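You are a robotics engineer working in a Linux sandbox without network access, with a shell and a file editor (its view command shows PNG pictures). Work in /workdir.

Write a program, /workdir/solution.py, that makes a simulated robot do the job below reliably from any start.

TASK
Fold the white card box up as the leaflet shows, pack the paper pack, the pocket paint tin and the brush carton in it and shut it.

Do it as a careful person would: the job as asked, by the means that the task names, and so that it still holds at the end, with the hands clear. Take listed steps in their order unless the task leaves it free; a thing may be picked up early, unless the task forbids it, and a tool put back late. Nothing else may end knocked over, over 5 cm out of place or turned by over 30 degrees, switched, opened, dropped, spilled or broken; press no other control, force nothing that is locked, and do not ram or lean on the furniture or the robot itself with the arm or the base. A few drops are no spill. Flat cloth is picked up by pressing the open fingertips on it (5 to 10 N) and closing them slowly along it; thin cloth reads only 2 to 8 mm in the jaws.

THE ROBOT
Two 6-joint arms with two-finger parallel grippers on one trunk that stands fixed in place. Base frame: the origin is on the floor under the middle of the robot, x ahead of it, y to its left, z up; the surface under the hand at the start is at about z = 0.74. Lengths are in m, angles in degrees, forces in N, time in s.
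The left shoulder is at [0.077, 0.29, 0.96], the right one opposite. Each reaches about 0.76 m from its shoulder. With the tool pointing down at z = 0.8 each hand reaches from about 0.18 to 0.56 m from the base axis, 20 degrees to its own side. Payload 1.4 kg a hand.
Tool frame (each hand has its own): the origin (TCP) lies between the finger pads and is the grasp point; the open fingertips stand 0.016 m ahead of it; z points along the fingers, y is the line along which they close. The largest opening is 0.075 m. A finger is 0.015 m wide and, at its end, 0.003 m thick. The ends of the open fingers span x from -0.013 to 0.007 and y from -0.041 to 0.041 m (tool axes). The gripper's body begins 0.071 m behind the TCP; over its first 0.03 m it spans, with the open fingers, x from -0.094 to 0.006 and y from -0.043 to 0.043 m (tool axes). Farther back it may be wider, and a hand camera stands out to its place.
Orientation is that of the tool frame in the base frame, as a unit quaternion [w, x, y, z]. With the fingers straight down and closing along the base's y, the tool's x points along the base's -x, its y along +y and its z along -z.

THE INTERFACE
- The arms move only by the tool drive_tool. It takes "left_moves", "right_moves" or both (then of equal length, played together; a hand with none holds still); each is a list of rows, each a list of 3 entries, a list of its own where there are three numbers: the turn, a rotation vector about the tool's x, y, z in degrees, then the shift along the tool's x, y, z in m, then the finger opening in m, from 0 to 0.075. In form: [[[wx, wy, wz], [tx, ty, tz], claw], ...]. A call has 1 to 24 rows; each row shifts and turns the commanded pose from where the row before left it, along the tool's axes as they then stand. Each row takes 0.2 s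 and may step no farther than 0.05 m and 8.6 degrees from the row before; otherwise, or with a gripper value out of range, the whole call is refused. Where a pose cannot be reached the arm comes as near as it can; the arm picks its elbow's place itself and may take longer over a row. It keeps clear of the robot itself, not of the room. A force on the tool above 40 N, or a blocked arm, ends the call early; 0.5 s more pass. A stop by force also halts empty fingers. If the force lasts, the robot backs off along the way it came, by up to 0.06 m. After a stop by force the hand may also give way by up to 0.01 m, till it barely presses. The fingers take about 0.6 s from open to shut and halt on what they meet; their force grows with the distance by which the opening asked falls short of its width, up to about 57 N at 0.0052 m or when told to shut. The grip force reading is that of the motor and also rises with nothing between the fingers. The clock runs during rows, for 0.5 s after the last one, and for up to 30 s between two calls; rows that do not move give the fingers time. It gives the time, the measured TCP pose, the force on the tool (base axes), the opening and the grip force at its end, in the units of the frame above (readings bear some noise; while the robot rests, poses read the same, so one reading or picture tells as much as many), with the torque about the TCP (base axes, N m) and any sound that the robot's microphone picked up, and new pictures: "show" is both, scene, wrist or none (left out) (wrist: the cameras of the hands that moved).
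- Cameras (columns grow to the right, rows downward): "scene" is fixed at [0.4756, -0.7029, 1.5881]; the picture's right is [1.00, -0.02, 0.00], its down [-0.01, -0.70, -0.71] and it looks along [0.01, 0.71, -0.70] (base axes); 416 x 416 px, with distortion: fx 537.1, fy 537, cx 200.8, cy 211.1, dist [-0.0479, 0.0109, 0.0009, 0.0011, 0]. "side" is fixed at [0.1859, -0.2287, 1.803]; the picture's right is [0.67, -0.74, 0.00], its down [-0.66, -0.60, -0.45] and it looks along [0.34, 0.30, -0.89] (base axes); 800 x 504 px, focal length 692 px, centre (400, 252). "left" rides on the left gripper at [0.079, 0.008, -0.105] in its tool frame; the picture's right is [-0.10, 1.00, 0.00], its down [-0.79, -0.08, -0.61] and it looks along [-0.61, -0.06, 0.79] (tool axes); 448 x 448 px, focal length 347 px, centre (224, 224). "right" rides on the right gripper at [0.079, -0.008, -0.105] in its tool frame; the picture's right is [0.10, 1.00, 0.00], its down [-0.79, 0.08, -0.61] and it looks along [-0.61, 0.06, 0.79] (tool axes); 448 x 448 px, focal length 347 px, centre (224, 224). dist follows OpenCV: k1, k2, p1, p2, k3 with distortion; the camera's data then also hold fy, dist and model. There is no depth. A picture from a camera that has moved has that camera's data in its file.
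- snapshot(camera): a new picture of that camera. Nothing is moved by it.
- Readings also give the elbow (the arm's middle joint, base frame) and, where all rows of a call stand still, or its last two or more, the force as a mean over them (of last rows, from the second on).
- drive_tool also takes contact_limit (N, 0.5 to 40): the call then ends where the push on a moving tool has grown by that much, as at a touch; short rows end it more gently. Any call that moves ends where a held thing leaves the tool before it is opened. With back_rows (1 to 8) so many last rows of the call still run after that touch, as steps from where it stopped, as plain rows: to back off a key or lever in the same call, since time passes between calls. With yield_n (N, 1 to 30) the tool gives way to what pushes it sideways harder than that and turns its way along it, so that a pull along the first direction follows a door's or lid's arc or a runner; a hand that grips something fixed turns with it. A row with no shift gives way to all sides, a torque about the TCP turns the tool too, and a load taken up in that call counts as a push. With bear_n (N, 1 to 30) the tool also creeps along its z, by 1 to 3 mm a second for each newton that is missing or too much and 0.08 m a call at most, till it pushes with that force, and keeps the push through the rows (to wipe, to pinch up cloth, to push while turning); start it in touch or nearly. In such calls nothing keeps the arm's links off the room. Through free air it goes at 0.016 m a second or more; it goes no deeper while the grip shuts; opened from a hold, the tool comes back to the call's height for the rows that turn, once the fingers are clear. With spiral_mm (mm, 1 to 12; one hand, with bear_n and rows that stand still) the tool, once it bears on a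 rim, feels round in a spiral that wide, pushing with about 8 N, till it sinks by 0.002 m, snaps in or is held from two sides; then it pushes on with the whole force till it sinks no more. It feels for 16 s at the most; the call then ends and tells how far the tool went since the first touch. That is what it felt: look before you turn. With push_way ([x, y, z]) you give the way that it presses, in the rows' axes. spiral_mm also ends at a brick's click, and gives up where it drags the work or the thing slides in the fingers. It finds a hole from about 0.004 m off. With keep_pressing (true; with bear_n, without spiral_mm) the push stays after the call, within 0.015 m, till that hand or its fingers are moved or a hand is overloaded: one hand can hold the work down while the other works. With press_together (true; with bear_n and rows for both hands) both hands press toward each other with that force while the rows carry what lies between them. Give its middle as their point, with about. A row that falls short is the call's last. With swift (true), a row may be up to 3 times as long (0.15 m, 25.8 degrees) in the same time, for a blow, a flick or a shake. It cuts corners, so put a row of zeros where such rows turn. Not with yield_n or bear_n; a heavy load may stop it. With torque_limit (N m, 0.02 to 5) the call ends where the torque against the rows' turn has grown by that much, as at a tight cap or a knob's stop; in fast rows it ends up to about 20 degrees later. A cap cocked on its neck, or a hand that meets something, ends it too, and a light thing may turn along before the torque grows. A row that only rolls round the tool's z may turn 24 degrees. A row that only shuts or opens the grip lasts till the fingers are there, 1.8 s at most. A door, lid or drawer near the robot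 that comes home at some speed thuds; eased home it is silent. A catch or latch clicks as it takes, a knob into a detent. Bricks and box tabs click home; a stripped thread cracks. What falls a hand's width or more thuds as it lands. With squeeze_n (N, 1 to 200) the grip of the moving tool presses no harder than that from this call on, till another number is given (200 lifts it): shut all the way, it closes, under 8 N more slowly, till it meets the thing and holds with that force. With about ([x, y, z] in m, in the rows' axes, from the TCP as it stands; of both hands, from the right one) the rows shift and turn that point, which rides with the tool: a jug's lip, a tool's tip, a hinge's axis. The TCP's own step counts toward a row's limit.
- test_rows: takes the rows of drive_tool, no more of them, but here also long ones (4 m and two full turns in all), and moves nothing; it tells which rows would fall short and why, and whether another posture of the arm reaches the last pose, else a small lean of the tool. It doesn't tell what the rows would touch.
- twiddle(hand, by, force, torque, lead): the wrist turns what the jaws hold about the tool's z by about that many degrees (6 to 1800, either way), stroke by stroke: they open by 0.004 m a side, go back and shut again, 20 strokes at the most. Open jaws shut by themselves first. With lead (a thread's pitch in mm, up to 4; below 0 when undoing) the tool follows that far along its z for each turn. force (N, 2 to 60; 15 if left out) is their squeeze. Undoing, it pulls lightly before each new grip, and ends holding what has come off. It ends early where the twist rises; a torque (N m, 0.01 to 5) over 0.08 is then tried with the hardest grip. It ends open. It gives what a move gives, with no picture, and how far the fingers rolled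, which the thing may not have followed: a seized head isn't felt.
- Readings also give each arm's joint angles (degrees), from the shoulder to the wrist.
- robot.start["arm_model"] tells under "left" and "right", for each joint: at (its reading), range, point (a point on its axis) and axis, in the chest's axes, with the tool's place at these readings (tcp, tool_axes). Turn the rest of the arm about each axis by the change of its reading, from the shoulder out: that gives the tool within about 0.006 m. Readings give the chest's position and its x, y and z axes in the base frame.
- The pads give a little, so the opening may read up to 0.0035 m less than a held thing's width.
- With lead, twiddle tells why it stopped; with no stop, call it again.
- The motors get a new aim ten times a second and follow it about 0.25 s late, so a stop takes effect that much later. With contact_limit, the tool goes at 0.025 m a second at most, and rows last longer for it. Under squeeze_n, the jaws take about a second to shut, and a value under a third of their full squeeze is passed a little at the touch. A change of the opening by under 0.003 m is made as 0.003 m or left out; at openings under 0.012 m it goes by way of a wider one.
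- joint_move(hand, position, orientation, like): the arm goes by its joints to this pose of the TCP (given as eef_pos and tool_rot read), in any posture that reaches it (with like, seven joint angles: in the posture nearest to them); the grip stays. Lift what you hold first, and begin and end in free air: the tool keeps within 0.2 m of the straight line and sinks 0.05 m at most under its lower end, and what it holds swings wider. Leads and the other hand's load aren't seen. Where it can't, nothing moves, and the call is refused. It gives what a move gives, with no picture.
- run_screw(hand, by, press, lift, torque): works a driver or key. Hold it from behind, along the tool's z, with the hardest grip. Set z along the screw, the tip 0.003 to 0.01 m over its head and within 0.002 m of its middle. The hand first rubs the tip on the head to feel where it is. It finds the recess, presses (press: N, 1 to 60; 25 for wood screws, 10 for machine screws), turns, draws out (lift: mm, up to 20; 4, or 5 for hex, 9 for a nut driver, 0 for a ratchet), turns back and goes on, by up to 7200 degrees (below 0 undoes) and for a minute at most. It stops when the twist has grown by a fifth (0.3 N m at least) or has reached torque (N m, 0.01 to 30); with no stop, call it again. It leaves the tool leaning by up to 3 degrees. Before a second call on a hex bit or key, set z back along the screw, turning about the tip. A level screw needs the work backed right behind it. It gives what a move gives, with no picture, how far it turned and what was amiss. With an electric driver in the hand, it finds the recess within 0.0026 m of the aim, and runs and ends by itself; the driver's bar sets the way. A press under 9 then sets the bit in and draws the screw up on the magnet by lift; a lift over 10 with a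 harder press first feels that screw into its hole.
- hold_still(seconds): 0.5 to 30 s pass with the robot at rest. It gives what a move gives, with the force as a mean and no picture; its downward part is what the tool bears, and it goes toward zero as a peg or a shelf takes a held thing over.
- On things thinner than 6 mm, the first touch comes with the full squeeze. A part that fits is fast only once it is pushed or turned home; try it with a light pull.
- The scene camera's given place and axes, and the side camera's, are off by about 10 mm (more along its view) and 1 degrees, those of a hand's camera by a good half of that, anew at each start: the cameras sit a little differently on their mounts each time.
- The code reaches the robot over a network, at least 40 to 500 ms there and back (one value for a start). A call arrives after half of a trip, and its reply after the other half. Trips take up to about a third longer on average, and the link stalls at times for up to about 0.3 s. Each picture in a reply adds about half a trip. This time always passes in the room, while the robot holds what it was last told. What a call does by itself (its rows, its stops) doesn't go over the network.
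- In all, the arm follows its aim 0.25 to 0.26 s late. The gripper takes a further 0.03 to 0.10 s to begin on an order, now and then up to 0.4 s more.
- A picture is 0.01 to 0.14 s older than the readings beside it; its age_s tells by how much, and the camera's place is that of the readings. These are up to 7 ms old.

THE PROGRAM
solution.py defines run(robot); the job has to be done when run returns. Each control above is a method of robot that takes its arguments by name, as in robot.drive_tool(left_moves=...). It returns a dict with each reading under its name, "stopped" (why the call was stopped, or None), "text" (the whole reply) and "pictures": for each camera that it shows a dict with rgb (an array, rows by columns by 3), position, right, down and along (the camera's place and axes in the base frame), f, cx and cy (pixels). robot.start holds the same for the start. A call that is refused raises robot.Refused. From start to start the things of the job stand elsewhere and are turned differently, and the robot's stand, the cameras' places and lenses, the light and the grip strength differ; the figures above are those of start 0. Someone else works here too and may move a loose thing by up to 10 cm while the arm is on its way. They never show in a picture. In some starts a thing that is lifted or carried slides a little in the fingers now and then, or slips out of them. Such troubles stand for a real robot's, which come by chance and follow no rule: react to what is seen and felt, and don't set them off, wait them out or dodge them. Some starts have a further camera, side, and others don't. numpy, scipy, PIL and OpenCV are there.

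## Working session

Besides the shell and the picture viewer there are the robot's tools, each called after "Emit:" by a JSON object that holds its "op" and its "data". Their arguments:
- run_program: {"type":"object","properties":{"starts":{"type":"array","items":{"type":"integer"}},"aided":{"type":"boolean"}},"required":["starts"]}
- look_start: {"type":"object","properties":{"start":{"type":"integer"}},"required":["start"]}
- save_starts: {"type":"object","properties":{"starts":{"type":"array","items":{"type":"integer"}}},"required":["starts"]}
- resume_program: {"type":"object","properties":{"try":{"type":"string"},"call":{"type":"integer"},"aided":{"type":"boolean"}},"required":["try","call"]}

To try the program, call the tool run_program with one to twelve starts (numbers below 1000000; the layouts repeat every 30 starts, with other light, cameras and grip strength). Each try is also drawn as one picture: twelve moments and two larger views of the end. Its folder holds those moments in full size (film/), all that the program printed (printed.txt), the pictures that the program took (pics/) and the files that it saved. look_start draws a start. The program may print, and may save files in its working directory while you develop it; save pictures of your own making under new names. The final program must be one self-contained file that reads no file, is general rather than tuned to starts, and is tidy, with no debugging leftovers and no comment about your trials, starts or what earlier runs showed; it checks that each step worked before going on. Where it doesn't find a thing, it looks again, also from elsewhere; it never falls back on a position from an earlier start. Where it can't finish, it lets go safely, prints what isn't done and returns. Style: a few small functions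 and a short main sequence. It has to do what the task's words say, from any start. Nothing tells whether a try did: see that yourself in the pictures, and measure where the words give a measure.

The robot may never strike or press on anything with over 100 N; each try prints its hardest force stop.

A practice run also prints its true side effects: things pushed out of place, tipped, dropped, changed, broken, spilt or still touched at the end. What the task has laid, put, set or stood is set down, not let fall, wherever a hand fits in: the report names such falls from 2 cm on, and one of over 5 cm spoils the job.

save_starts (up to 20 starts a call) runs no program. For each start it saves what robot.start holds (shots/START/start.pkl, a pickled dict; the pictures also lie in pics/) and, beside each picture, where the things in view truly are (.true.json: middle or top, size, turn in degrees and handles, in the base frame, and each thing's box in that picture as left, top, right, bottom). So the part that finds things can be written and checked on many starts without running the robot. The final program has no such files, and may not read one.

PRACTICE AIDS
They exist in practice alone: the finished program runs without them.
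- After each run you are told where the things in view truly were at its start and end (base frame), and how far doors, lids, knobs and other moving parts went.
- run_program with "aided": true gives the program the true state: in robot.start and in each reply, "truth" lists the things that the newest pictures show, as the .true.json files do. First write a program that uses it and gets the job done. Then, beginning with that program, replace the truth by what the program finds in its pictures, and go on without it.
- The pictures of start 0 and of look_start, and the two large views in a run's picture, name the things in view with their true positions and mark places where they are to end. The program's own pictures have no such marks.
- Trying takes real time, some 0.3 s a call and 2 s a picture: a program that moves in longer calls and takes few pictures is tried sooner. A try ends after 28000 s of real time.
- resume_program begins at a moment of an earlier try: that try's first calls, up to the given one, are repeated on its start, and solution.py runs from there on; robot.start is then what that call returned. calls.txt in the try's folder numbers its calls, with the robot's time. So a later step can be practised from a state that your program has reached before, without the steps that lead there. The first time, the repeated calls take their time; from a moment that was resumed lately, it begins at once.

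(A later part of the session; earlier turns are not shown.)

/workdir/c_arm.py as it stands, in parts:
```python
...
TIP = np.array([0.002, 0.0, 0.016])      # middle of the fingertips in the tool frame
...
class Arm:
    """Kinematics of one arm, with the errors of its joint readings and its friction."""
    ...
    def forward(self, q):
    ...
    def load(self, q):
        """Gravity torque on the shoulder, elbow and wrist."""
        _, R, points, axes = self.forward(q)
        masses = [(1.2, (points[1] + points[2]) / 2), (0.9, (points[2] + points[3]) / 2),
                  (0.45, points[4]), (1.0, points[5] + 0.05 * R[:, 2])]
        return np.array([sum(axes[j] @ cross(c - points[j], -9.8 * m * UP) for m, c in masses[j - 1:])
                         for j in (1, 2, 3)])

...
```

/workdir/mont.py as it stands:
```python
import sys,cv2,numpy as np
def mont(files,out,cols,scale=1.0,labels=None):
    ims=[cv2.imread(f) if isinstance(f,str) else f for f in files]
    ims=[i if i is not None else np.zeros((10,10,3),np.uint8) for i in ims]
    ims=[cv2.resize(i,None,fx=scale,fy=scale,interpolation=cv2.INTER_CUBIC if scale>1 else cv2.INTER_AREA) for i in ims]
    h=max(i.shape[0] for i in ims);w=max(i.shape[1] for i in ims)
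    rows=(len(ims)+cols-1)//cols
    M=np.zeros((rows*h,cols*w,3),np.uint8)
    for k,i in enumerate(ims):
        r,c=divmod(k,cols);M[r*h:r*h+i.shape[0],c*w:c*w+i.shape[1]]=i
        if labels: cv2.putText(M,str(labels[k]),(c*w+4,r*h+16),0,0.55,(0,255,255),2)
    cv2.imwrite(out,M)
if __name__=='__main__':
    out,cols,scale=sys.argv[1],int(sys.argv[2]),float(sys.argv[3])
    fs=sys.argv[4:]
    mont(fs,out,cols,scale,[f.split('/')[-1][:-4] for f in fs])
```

View /workdir/start0/pics/000_side.png

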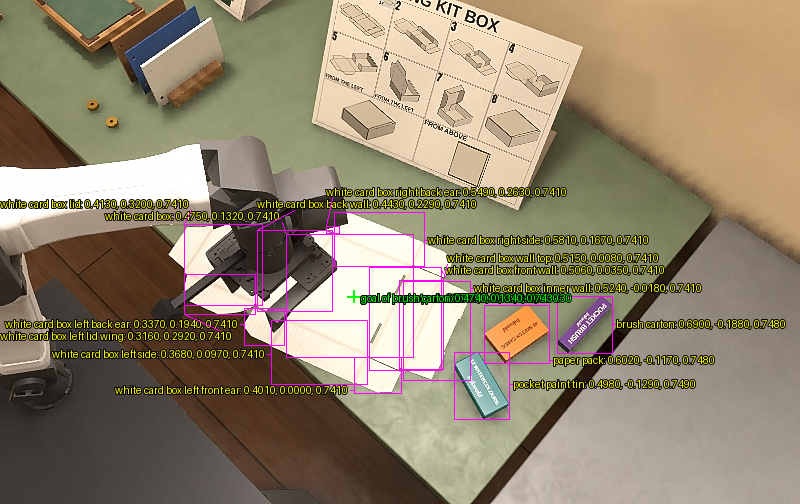

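```bash
cd /workdir && python3 -c "
import json
t=json.load(open('shots/18/pics/000_scene.true.json'))
print(type(t))
for x in (t if isinstance(t,list) else t.get('things',t)):
    print({k:v for k,v in x.items() if k not in('box',)})
" | cut -c1-420; ls v | head -80; ls runs
```

```text
<class 'dict'>
{'name': 'white card box', 'centre': [0.425, 0.082, 0.741], 'size': [0.173, 0.153, 0.003], 'yaw': 0.0, 'tilt': 0, 'foot_top_z': [0.74, 0.743]}
{'name': 'paper pack', 'centre': [0.293, -0.107, 0.748], 'size': [0.088, 0.055, 0.016], 'yaw': 147.0, 'tilt': 0, 'foot_top_z': [0.74, 0.756]}
{'name': 'white card box inside', 'top': [0.425, 0.083, 0.743], 'size': [0.146, 0.116], 'yaw': 0.0}
{'name': 'pocket paint tin', 'centre': [0.311, -0.221, 0.749], 'size': [0.095, 0.045, 0.018], 'yaw': -162.0, 'tilt': 0, 'foot_top_z': [0.74, 0.758]}
{'name': 'brush carton', 'centre': [0.585, -0.137, 0.748], 'size': [0.11, 0.024, 0.017], 'yaw': -134.0, 'tilt': 0, 'foot_top_z': [0.74, 0.757]}
{'name': 'white card box left side', 'centre': [0.313, 0.081, 0.741], 'moves': 'turns', 'axis': [0.0, 1.0, 0.0], 'pivot': [0.338, 0.081, 0.741], 'now': 0.0, 'shut_open': [90.0, 0.0]}
{'name': 'white card box left back ear', 'centre': [0.313, 0.182, 0.741], 'handles': [[0.323, 0.204, 0.741]], 'moves': 'turns', 'axis': [1.0, 0.0, 0.0], 'pivot': [0.312, 0.154, 0.741], 'now': 0.0, 'shut_open': [90.0, 0.0]}
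{'name': 'white card box left front ear', 'centre': [0.313, -0.021, 0.741], 'handles': [[0.324, -0.044, 0.741]], 'moves': 'turns', 'axis': [-1.0, 0.0, 0.0], 'pivot': [0.313, 0.008, 0.741], 'now': -0.0, 'shut_open': [90.0, 0.0]}
{'name': 'white card box back wall', 'centre': [0.424, 0.183, 0.741], 'moves': 'turns', 'axis': [1.0, 0.0, 0.0], 'pivot': [0.424, 0.158, 0.741], 'now': -0.0, 'shut_open': [90.0, 0.0]}
{'name': 'white card box front wall', 'centre': [0.425, -0.02, 0.741], 'moves': 'turns', 'axis': [-1.0, 0.0, 0.0], 'pivot': [0.425, 0.005, 0.741], 'now': -0.0, 'shut_open': [90.0, 0.0]}
{'name': 'white card box wall top', 'centre': [0.425, -0.049, 0.741], 'moves': 'turns', 'axis': [-1.0, 0.0, 0.0], 'pivot': [0.425, -0.045, 0.741], 'now': -0.0, 'shut_open': [90.0, 0.0]}
{'name': 'white card box left lid wing', 'centre': [0.323, 0.283, 0.741], 'handles': [[0.308, 0.294, 0.741]], 'moves': 'turns', 'axis': [0.0, 1.0, 0.0], 'pivot': [0.342, 0.28, 0.741], 'now': 0.0, 'shut_open': [90.0, 0.0]}
{'name': 'white card box inner wall', 'centre': [0.425, -0.077, 0.741], 'handles': [[0.425, -0.093, 0.741]], 'moves': 'turns', 'axis': [-1.0, 0.0, 0.0], 'pivot': [0.425, -0.052, 0.741], 'now': -0.0, 'shut_open': [90.0, 0.0]}
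{'name': 'white card box lid', 'centre': [0.424, 0.28, 0.741], 'moves': 'turns', 'axis': [1.0, 0.0, 0.0], 'pivot': [0.424, 0.208, 0.741], 'now': 0.0, 'shut_open': [90.0, 0.0]}
{'name': 'white card box right side', 'centre': [0.536, 0.082, 0.741], 'moves': 'turns', 'axis': [0.0, -1.0, 0.0], 'pivot': [0.511, 0.082, 0.741], 'now': 0.0, 'shut_open': [90.0, 0.0]}
{'name': 'white card box right back ear', 'centre': [0.536, 0.183, 0.741], 'handles': [[0.532, 0.204, 0.741]], 'moves': 'turns', 'axis': [1.0, 0.0, 0.0], 'pivot': [0.537, 0.155, 0.741], 'now': 0.0, 'shut_open': [90.0, 0.0]}
a.png
b.png
c.png
tmpl.png
003_start0
004_start0
005_start6
006_start6
007_start6
008_start18
008_start6
009_start18
010_start18
011_start18
012_start18
013_start18
014_start18
015_start18
```

```bash
cd /workdir && python3 -c "
import json
for s in (18,):
  for c in ('scene','side'):
    t=json.load(open(f'shots/{s}/pics/000_{c}.true.json'))
    print(t.keys())
    for x in t['things'][14:]:
        print({k:v for k,v in x.items() if k not in('box',)})
    for k in t:
        if k!='things': print(k,t[k])
" | cut -c1-420; ls runs/008_start18/pics | head -30; ls runs/003_start0/pics runs/004_start0/pics | head -40
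```

```text
dict_keys(['time_s', 'things'])
{'name': 'white card box right side', 'centre': [0.536, 0.082, 0.741], 'moves': 'turns', 'axis': [0.0, -1.0, 0.0], 'pivot': [0.511, 0.082, 0.741], 'now': 0.0, 'shut_open': [90.0, 0.0]}
{'name': 'white card box right back ear', 'centre': [0.536, 0.183, 0.741], 'handles': [[0.532, 0.204, 0.741]], 'moves': 'turns', 'axis': [1.0, 0.0, 0.0], 'pivot': [0.537, 0.155, 0.741], 'now': 0.0, 'shut_open': [90.0, 0.0]}
time_s 0.0
dict_keys(['time_s', 'things'])
{'name': 'white card box right side', 'centre': [0.536, 0.082, 0.741], 'moves': 'turns', 'axis': [0.0, -1.0, 0.0], 'pivot': [0.511, 0.082, 0.741], 'now': 0.0, 'shut_open': [90.0, 0.0]}
{'name': 'white card box right back ear', 'centre': [0.536, 0.183, 0.741], 'handles': [[0.532, 0.204, 0.741]], 'moves': 'turns', 'axis': [1.0, 0.0, 0.0], 'pivot': [0.537, 0.155, 0.741], 'now': 0.0, 'shut_open': [90.0, 0.0]}
time_s 0.0
000_left.json
000_left.png
000_right.json
000_right.png
000_scene.json
000_scene.png
000_side.json
000_side.png
004_left.json
004_left.png
008_left.json
008_left.png
011_left.json
011_left.png
015_left.json
015_left.png
018_left.json
018_left.png
022_left.json
022_left.png
025_left.json
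025_left.png
029_left.json
029_left.png
032_left.json
032_left.png
035_left.json
035_left.png
039_left.json
039_left.png
runs/003_start0/pics:
000_left.json
000_left.png
000_right.json
000_right.png
000_scene.json
000_scene.png
000_side.json
000_side.png
028_left.json
028_left.png
028_scene.json
028_scene.png
029_left.json
029_left.png
032_side.json
032_side.png

runs/004_start0/pics:
000_left.json
000_left.png
000_right.json
000_right.png
000_scene.json
000_scene.png
000_side.json
000_side.png
002_right.json
002_right.png
003_left.json
003_left.png
004_side.json
004_side.png
008_right.json
008_right.png
009_left.json
009_left.png
011_right.json
011_right.png
015_right.json
```

```bash
cd /workdir && python3 -c "
import cv2,numpy as np
im=cv2.imread('shots/18/pics/000_side.png');print(im.shape)
cv2.imwrite('v/a.png',cv2.resize(im,None,fx=1.4,fy=1.4,interpolation=cv2.INTER_CUBIC))
"
```

```text
(504, 800, 3)
```

View /workdir/v/a.png

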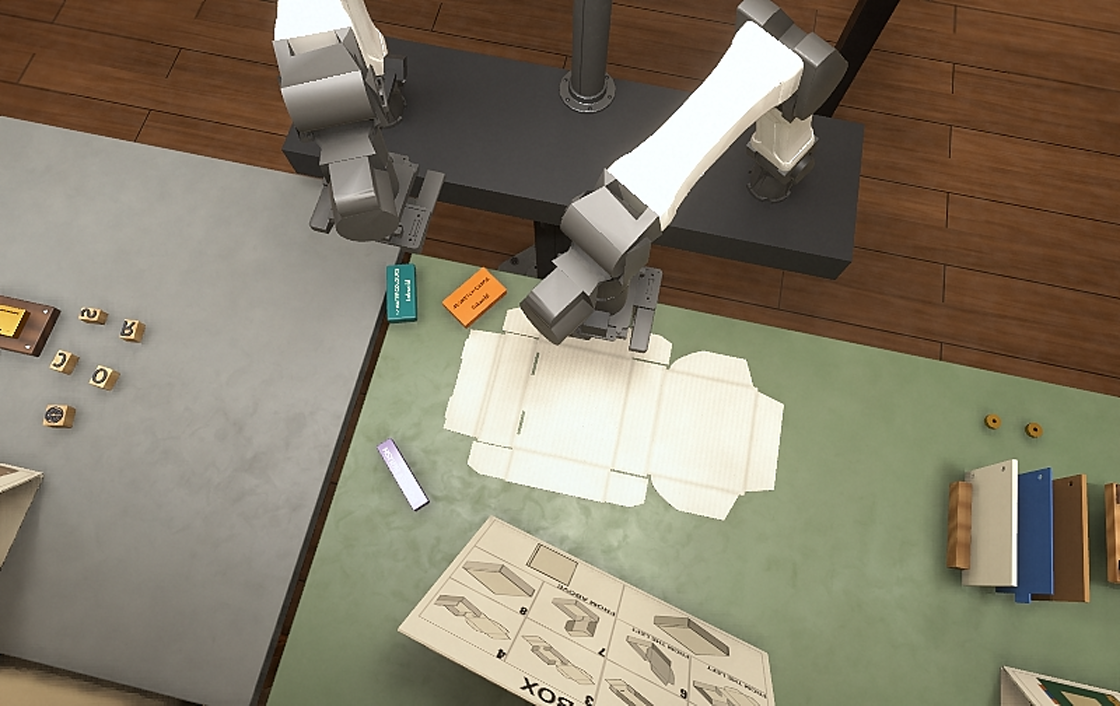

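```bash
cd /workdir && cat flat.py | head -90; cat armfit.py | head -70; python3 mont.py v/a.png 3 1 runs/008_start18/pics/008_left.png runs/008_start18/pics/022_left.png $(ls runs/008_start18/pics/*_right.png | sed -n 5p)
```

```text
from lib import *
from scipy.ndimage import map_coordinates
HALF=[(0,311),(64.5,311),(75.5,270),(82,270),(82,263),(122,247),(122,180),(116,167),(108,154),(98,143),(90,137),(82,133),(82,127),(86,127),(86,75),
(89,75),(89,131),(124,131),(134.5,111),(134.5,74),(136.5,73),(136.5,-73),(134.5,-74),(134.5,-112),(124,-132),(89,-132),(89,-75),(86.5,-75),(86.5,-126),(83,-127),(83,-134),(80,-180.5),(63,-180.5),(62,-183),(32,-183),(31,-180.5),(0,-180.5)]
SLOT=[(29,-71),(65,-71),(65,-67),(29,-67),(29,-71)]
def samples(polys,ds=3.0):
    P=[];N=[];I=[]
    for pi,poly in enumerate(polys):
      for k,(a,b) in enumerate(zip(poly[:-1],poly[1:])):
        a=np.array(a,float);b=np.array(b,float);L=np.linalg.norm(b-a)
        if L<4.5: continue
        t=(b-a)/L;n=np.array([-t[1],t[0]])
        m=max(1,int((L-3)/ds))
        for u in (np.arange(m)+0.5)/m*(L-3)+1.5:
            for sx in(1,-1): P.append([(a+u*t)[0]*sx,(a+u*t)[1],2.8]);N.append([n[0]*sx,n[1],0]);I.append((pi,k,u/L))
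    return np.array(P)/1000,np.array(N),I
def fitcam(pic,X,N,R,C,mask=None,coarse=True):
    g=np.log(pic['rgb'].astype(np.float32).mean(2)+20)
    dark=cv2.dilate(cv2.morphologyEx((pic['rgb'].max(2)<70).astype(np.uint8),cv2.MORPH_OPEN,np.ones((7,7))),np.ones((9,9))) if mask is None else mask
    H,W=g.shape
    def pn(R,C):
        u=project(pic,X,R,C);T=np.cross(N,[0,0,1.]);t=project(pic,X+T*1e-4,R,C)-u;n=np.c_[t[:,1],-t[:,0]];n/=np.linalg.norm(n,axis=1)[:,None]
        n*=np.sign(((project(pic,X+N*1e-4,R,C)-u)*n).sum(1))[:,None]
        return u,n,((X-C)@R[2]>0.02)
    if coarse:
        gb=cv2.GaussianBlur(g,(0,0),2.5);gx=cv2.Sobel(gb,-1,1,0)/8;gy=cv2.Sobel(gb,-1,0,1)/8
        m=np.hypot(gx,gy);k=(1-dark)/np.maximum(m,0.04);gx*=k;gy*=k
        best=(-1e9,R)
        S=np.stack(np.meshgrid(np.arange(-48,49,3),np.arange(-48,49,3)),-1).reshape(-1,2)
        for roll in np.arange(-9,9.1,1.5):
            R1=Rz(roll)@R;u,n,ok=pn(R1,C);ok&=(np.abs(u-224)<280).all(1);u=u[ok][::2];n=n[ok][::2]
            U=np.rint(u[None]+S[:,None]).astype(int);ins=((U>=0)&(U<W)).all(2);U=np.clip(U,0,W-1)
            sc=(-(gx[U[...,1],U[...,0]]*n[:,0]+gy[U[...,1],U[...,0]]*n[:,1])*ins).sum(1)
            j=sc.argmax()
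            if sc[j]>best[0]: best=(sc[j],rv(np.array([-S[j,1],S[j,0],0])/pic['f']*0.87)@R1)
        R=best[1]
    R0,C0=R,C
    for rng_,bl in[(14,1.5),(10,1.2),(7,1),(5,.8),(3,.7),(3,.7),(2.5,.7)]:
        gb=cv2.GaussianBlur(np.exp(g),(0,0),bl)
        u,n,ok=pn(R,C);ok&=((u>4)&(u<W-5)).all(1)
        ok[ok]&=dark[u[ok,1].astype(int),u[ok,0].astype(int)]==0
        s=np.arange(-rng_,rng_+.1,.25);Q=u[ok,None]+n[ok,None]*s[:,None]
        v=map_coordinates(gb,[Q[...,1],Q[...,0]],order=3,mode='nearest',prefilter=False);d=-np.gradient(v,axis=1)*4
        j=(d*np.exp(-0.5*(s/rng_/1.2)**2)).argmax(1);st=d[np.arange(len(j)),j];good=(st>8)&(j>0)&(j<len(s)-1)
        idx=np.where(ok)[0][good];tgt=(u[ok]+n[ok]*s[j][:,None])[good];nn=n[idx]
        for _ in range(4):
            f=lambda x:((project(pic,X[idx],rv(x[:3])@R,C+x[3:])-tgt)*nn).sum(1)
            r=f(np.zeros(6));J=np.array([(f(np.eye(6)[k]*1e-5)-r)/1e-5 for k in range(6)]).T
            w=1/(1+(r/(rng_/5))**2)**2
            Pw=np.diag([0,0,0,1,1,1])/0.02**2+np.diag([1,1,1,0,0,0])*10
            A=J.T@(J*w[:,None])+Pw
            x=-np.linalg.solve(A,J.T@(w*r)+Pw@np.r_[0,0,0,C-C0]);R=rv(x[:3])@R;C=C+x[3:]
    return R,C,dict(idx=idx,r=r,w=w,tgt=tgt,n=nn,nvis=ok.sum(),cov=np.linalg.inv(A),A=A)
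def ortho(R): u,_,v=np.linalg.svd(R); return u@v
from flat import *
from scipy.optimize import least_squares
data,start=pickle.load(open('runs/008_start18/data.pkl','rb'))
fits=pickle.load(open('fits.pkl','rb'))
for h in('left','right'):
    K=Kin(start,h);D=[(d,f) for k,(d,f) in enumerate(zip(data,fits)) if d['h']==h and k!=32]
    print('fk err',np.max([np.linalg.norm(K.fk(d['q'])[0]-d['pose'][0]) for d,f in D]))
    pre=[]
    for d,(R,C,o) in D:
        p,Rt,P,A=K.fk(d['q'],True)
        coms=[(P[1]+P[2])/2,(P[2]+P[3])/2,P[4],P[5]+0.05*Rt[:,2]];m=[1.2,0.9,0.45,1.0];first=[1,2,3,5]
        tau=np.array([sum(A[j]@np.cross(cc-P[j],[0,0,-9.8*mm]) for cc,mm,f in zip(coms,m,first) if f>=j) for j in range(6)])
        qc=K.ik(*d['cmd'],d['q'])[0]
        pre.append((P,A,tau,ortho(camR(d['pic'])),d['pic']['position'],R,C,np.linalg.cholesky(o['A']/6).T,np.sign(qc-d['q'])))
    def res(x,mode,raw=False):
        out=[]
        for P,A,tau,R0,C0,R,C,L,sg in pre:
            dq=x[:6].copy()
            if 'g' in mode: dq=dq+x[12:18]*tau
            if 'b' in mode: dq=dq+x[18:24]*np.tanh(tau/0.1)
            if 'd' in mode: dq=dq+x[24:30]*sg
            dq=np.radians(dq)
            w=A.T@dq+R0.T@np.radians(x[6:9]);t=np.cross(A,C0-P).T@dq+R0.T@x[9:12]/1000
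            R1=R0@rv(w).T;e=np.r_[Rot.from_matrix(R1@R.T).as_rotvec(),C0+t-C]
            if raw:
                tipc=np.array([0,-0.012,0.143]);out.append(np.r_[np.degrees(R.T@e[:3]),1000*(R1.T@tipc+C0+t-R.T@tipc-C)])
            else: out.append(np.r_[np.degrees(e[:3])/0.25,e[3:]/0.0012])
        return np.array(out) if raw else np.r_[np.ravel(out),x[:6]/2,x[6:9]/0.6,x[9:12]/4,x[12:]/1]
    for mode in['','g','b','gb','gd','gbd']:
        x=least_squares(res,np.zeros(30),args=(mode,)).x
        print(h,mode,np.round(res(x,mode,True).std(0),2));print('    ',np.round(x[:12],1),np.round(x[12:],2))
```

View /workdir/v/a.png

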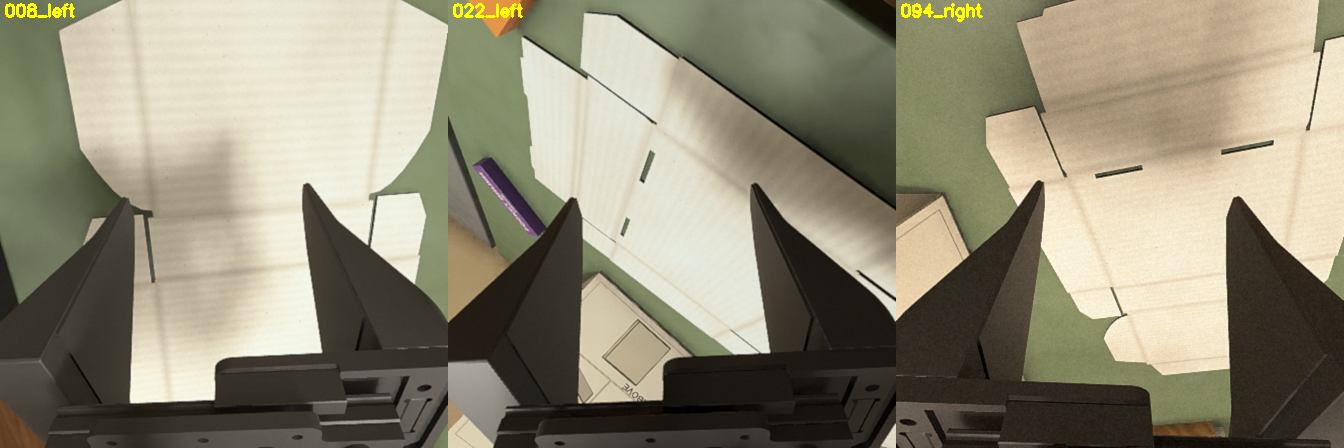

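```bash
cd /workdir && cat > apex.py <<'E'
import pickle,numpy as np,cv2
from c_arm import *
np.set_printoptions(precision=4,suppress=True,linewidth=200)
def tips(grey):
    out=[]
    for u0,u1 in((85,185),(265,365)):
        w=grey[140:250,u0:u1]
        lo=np.percentile(w[70:],5)
        m=(w<lo+40).astype(np.uint8)
        n,lab=cv2.connectedComponents(m)
        k=np.bincount(lab[-1][lab[-1]>0]).argmax()
        v,u=np.nonzero(lab==k);top=v.min()
        out.append([u[v<top+4].mean()+u0,top+140])
    return np.array(out)
for h in('left','right'):
    X=[];M=[]
    for s in range(30):
        st=pickle.load(open(f'shots/{s}/start.pkl','rb'));p=st['pictures'][h];a=Arm(st,h)
        tip,R=a.forward(a.q)[:2];Rc=np.array([p['right'],p['down'],p['along']])
        m=R.T@(np.array(p['position'])-tip)+TIP;Rm=Rc@R;M.append(np.r_[m,Rm[2],p['f'],p['cx'],p['cy']])
        try:t=tips(p['rgb'].max(2).astype(float))
        except Exception as e: continue
        r=np.c_[(t+0.5-[p['cx'],p['cy']])/p['f'],[1,1]]@Rm
        P=m+r*((0.016-m[2])/r[:,2])[:,None]
        X.append(np.r_[P[:,:2].mean(0),np.linalg.norm(P[0]-P[1]),t.ravel()/1000,st[h+'_grip_width']]*1000)
        if s<3: print([k for k in p if k!='rgb'],p.get('dist'))
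    X=np.array(X);M=np.array(M);print(h,M.mean(0),M.std(0));print(np.round(X[:12],1));ok=X[:,4]>141;ok&=X[:,6]>141;print(ok.sum(),np.median(X[ok],0),X[ok].std(0))
E
python3 apex.py
```

```text
['position', 'right', 'down', 'along', 'f', 'cx', 'cy', 'age_s'] None
['position', 'right', 'down', 'along', 'f', 'cx', 'cy', 'age_s'] None
['position', 'right', 'down', 'along', 'f', 'cx', 'cy', 'age_s'] None
left [  0.0792   0.0068  -0.1046  -0.6091  -0.0597   0.7909 346.7    224.     224.    ] [0.0003 0.0002 0.0003 0.0012 0.001  0.001  0.     0.     0.    ]
[[ 10.9  -4.1  85.6 107.2 184.  321.4 166.   75. ]
 [  7.5  -4.5  81.8 114.3 191.  315.6 174.   75. ]
 [  7.4   0.6  83.1 124.7 190.  330.4 173.   75.1]
 [  9.3  -4.3  83.6 111.1 188.  318.9 169.   75. ]
 [  9.2   2.8  71.3 142.7 185.  320.5 170.   74.9]
 [  6.3   2.   79.9 132.3 191.  329.1 175.   75. ]
 [  6.3  -2.5  77.2 124.8 192.  314.7 176.   75.1]
 [  7.6  -7.4  79.2 110.2 192.  304.9 173.   74.9]
 [ -3.2   2.1  84.8 133.  211.  334.2 194.   75. ]
 [  6.    3.5  77.3 139.  192.  329.7 175.   75.2]
 [  7.1  -4.   78.7 120.2 192.  314.2 174.   75. ]
 [ 12.2  -2.8  82.1 114.4 180.  322.1 163.   74.9]]
30 [  6.3004  -2.3781  79.56   124.7308 192.     319.7224 175.5     75.    ] [ 4.3491  4.5254  3.6409 12.7649  8.6616 11.0081  8.9282  0.087 ]
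['position', 'right', 'down', 'along', 'f', 'cx', 'cy', 'age_s'] None
['position', 'right', 'down', 'along', 'f', 'cx', 'cy', 'age_s'] None
['position', 'right', 'down', 'along', 'f', 'cx', 'cy', 'age_s'] None
right [  0.0782  -0.0069  -0.105   -0.6089   0.0597   0.791  346.7    224.     224.    ] [0.0002 0.0001 0.0002 0.0011 0.001  0.0008 0.     0.     0.    ]
[[  6.    1.6  85.5 118.6 175.  329.3 191.   75. ]
 [  6.    2.3  79.2 129.8 174.  324.4 191.   75. ]
 [ 10.5   6.8  82.1 136.4 164.  341.2 184.   75.1]
 [  3.7   1.1  80.7 125.6 180.  322.6 194.   75. ]
 [ 12.8  -4.4  95.6  88.6 140.  327.1 190.   74.9]
 [ -3.9   1.4  84.7 121.8 191.  321.2 213.   75. ]
 [  6.7  -1.1  73.4 128.2 172.  309.9 188.   75.1]
 [ -2.2   2.5  81.7 129.1 191.  323.3 207.   74.9]
 [ -0.8  -1.2  75.8 126.4 189.  308.3 203.   75. ]
 [ 12.3   7.   83.6 136.6 140.  337.3 197.   75.2]
 [ -2.1   1.2  91.6 112.6 190.  330.9 208.   75. ]
 [  9.1   7.6  94.1 128.8 189.  363.7 163.   74.9]]
22 [  3.9791   1.9193  82.5318 127.5766 183.     323.8096 198.      75.    ] [ 4.3354  4.8461  6.4889 15.997   9.1439 14.9835 12.0564  0.0833]
```

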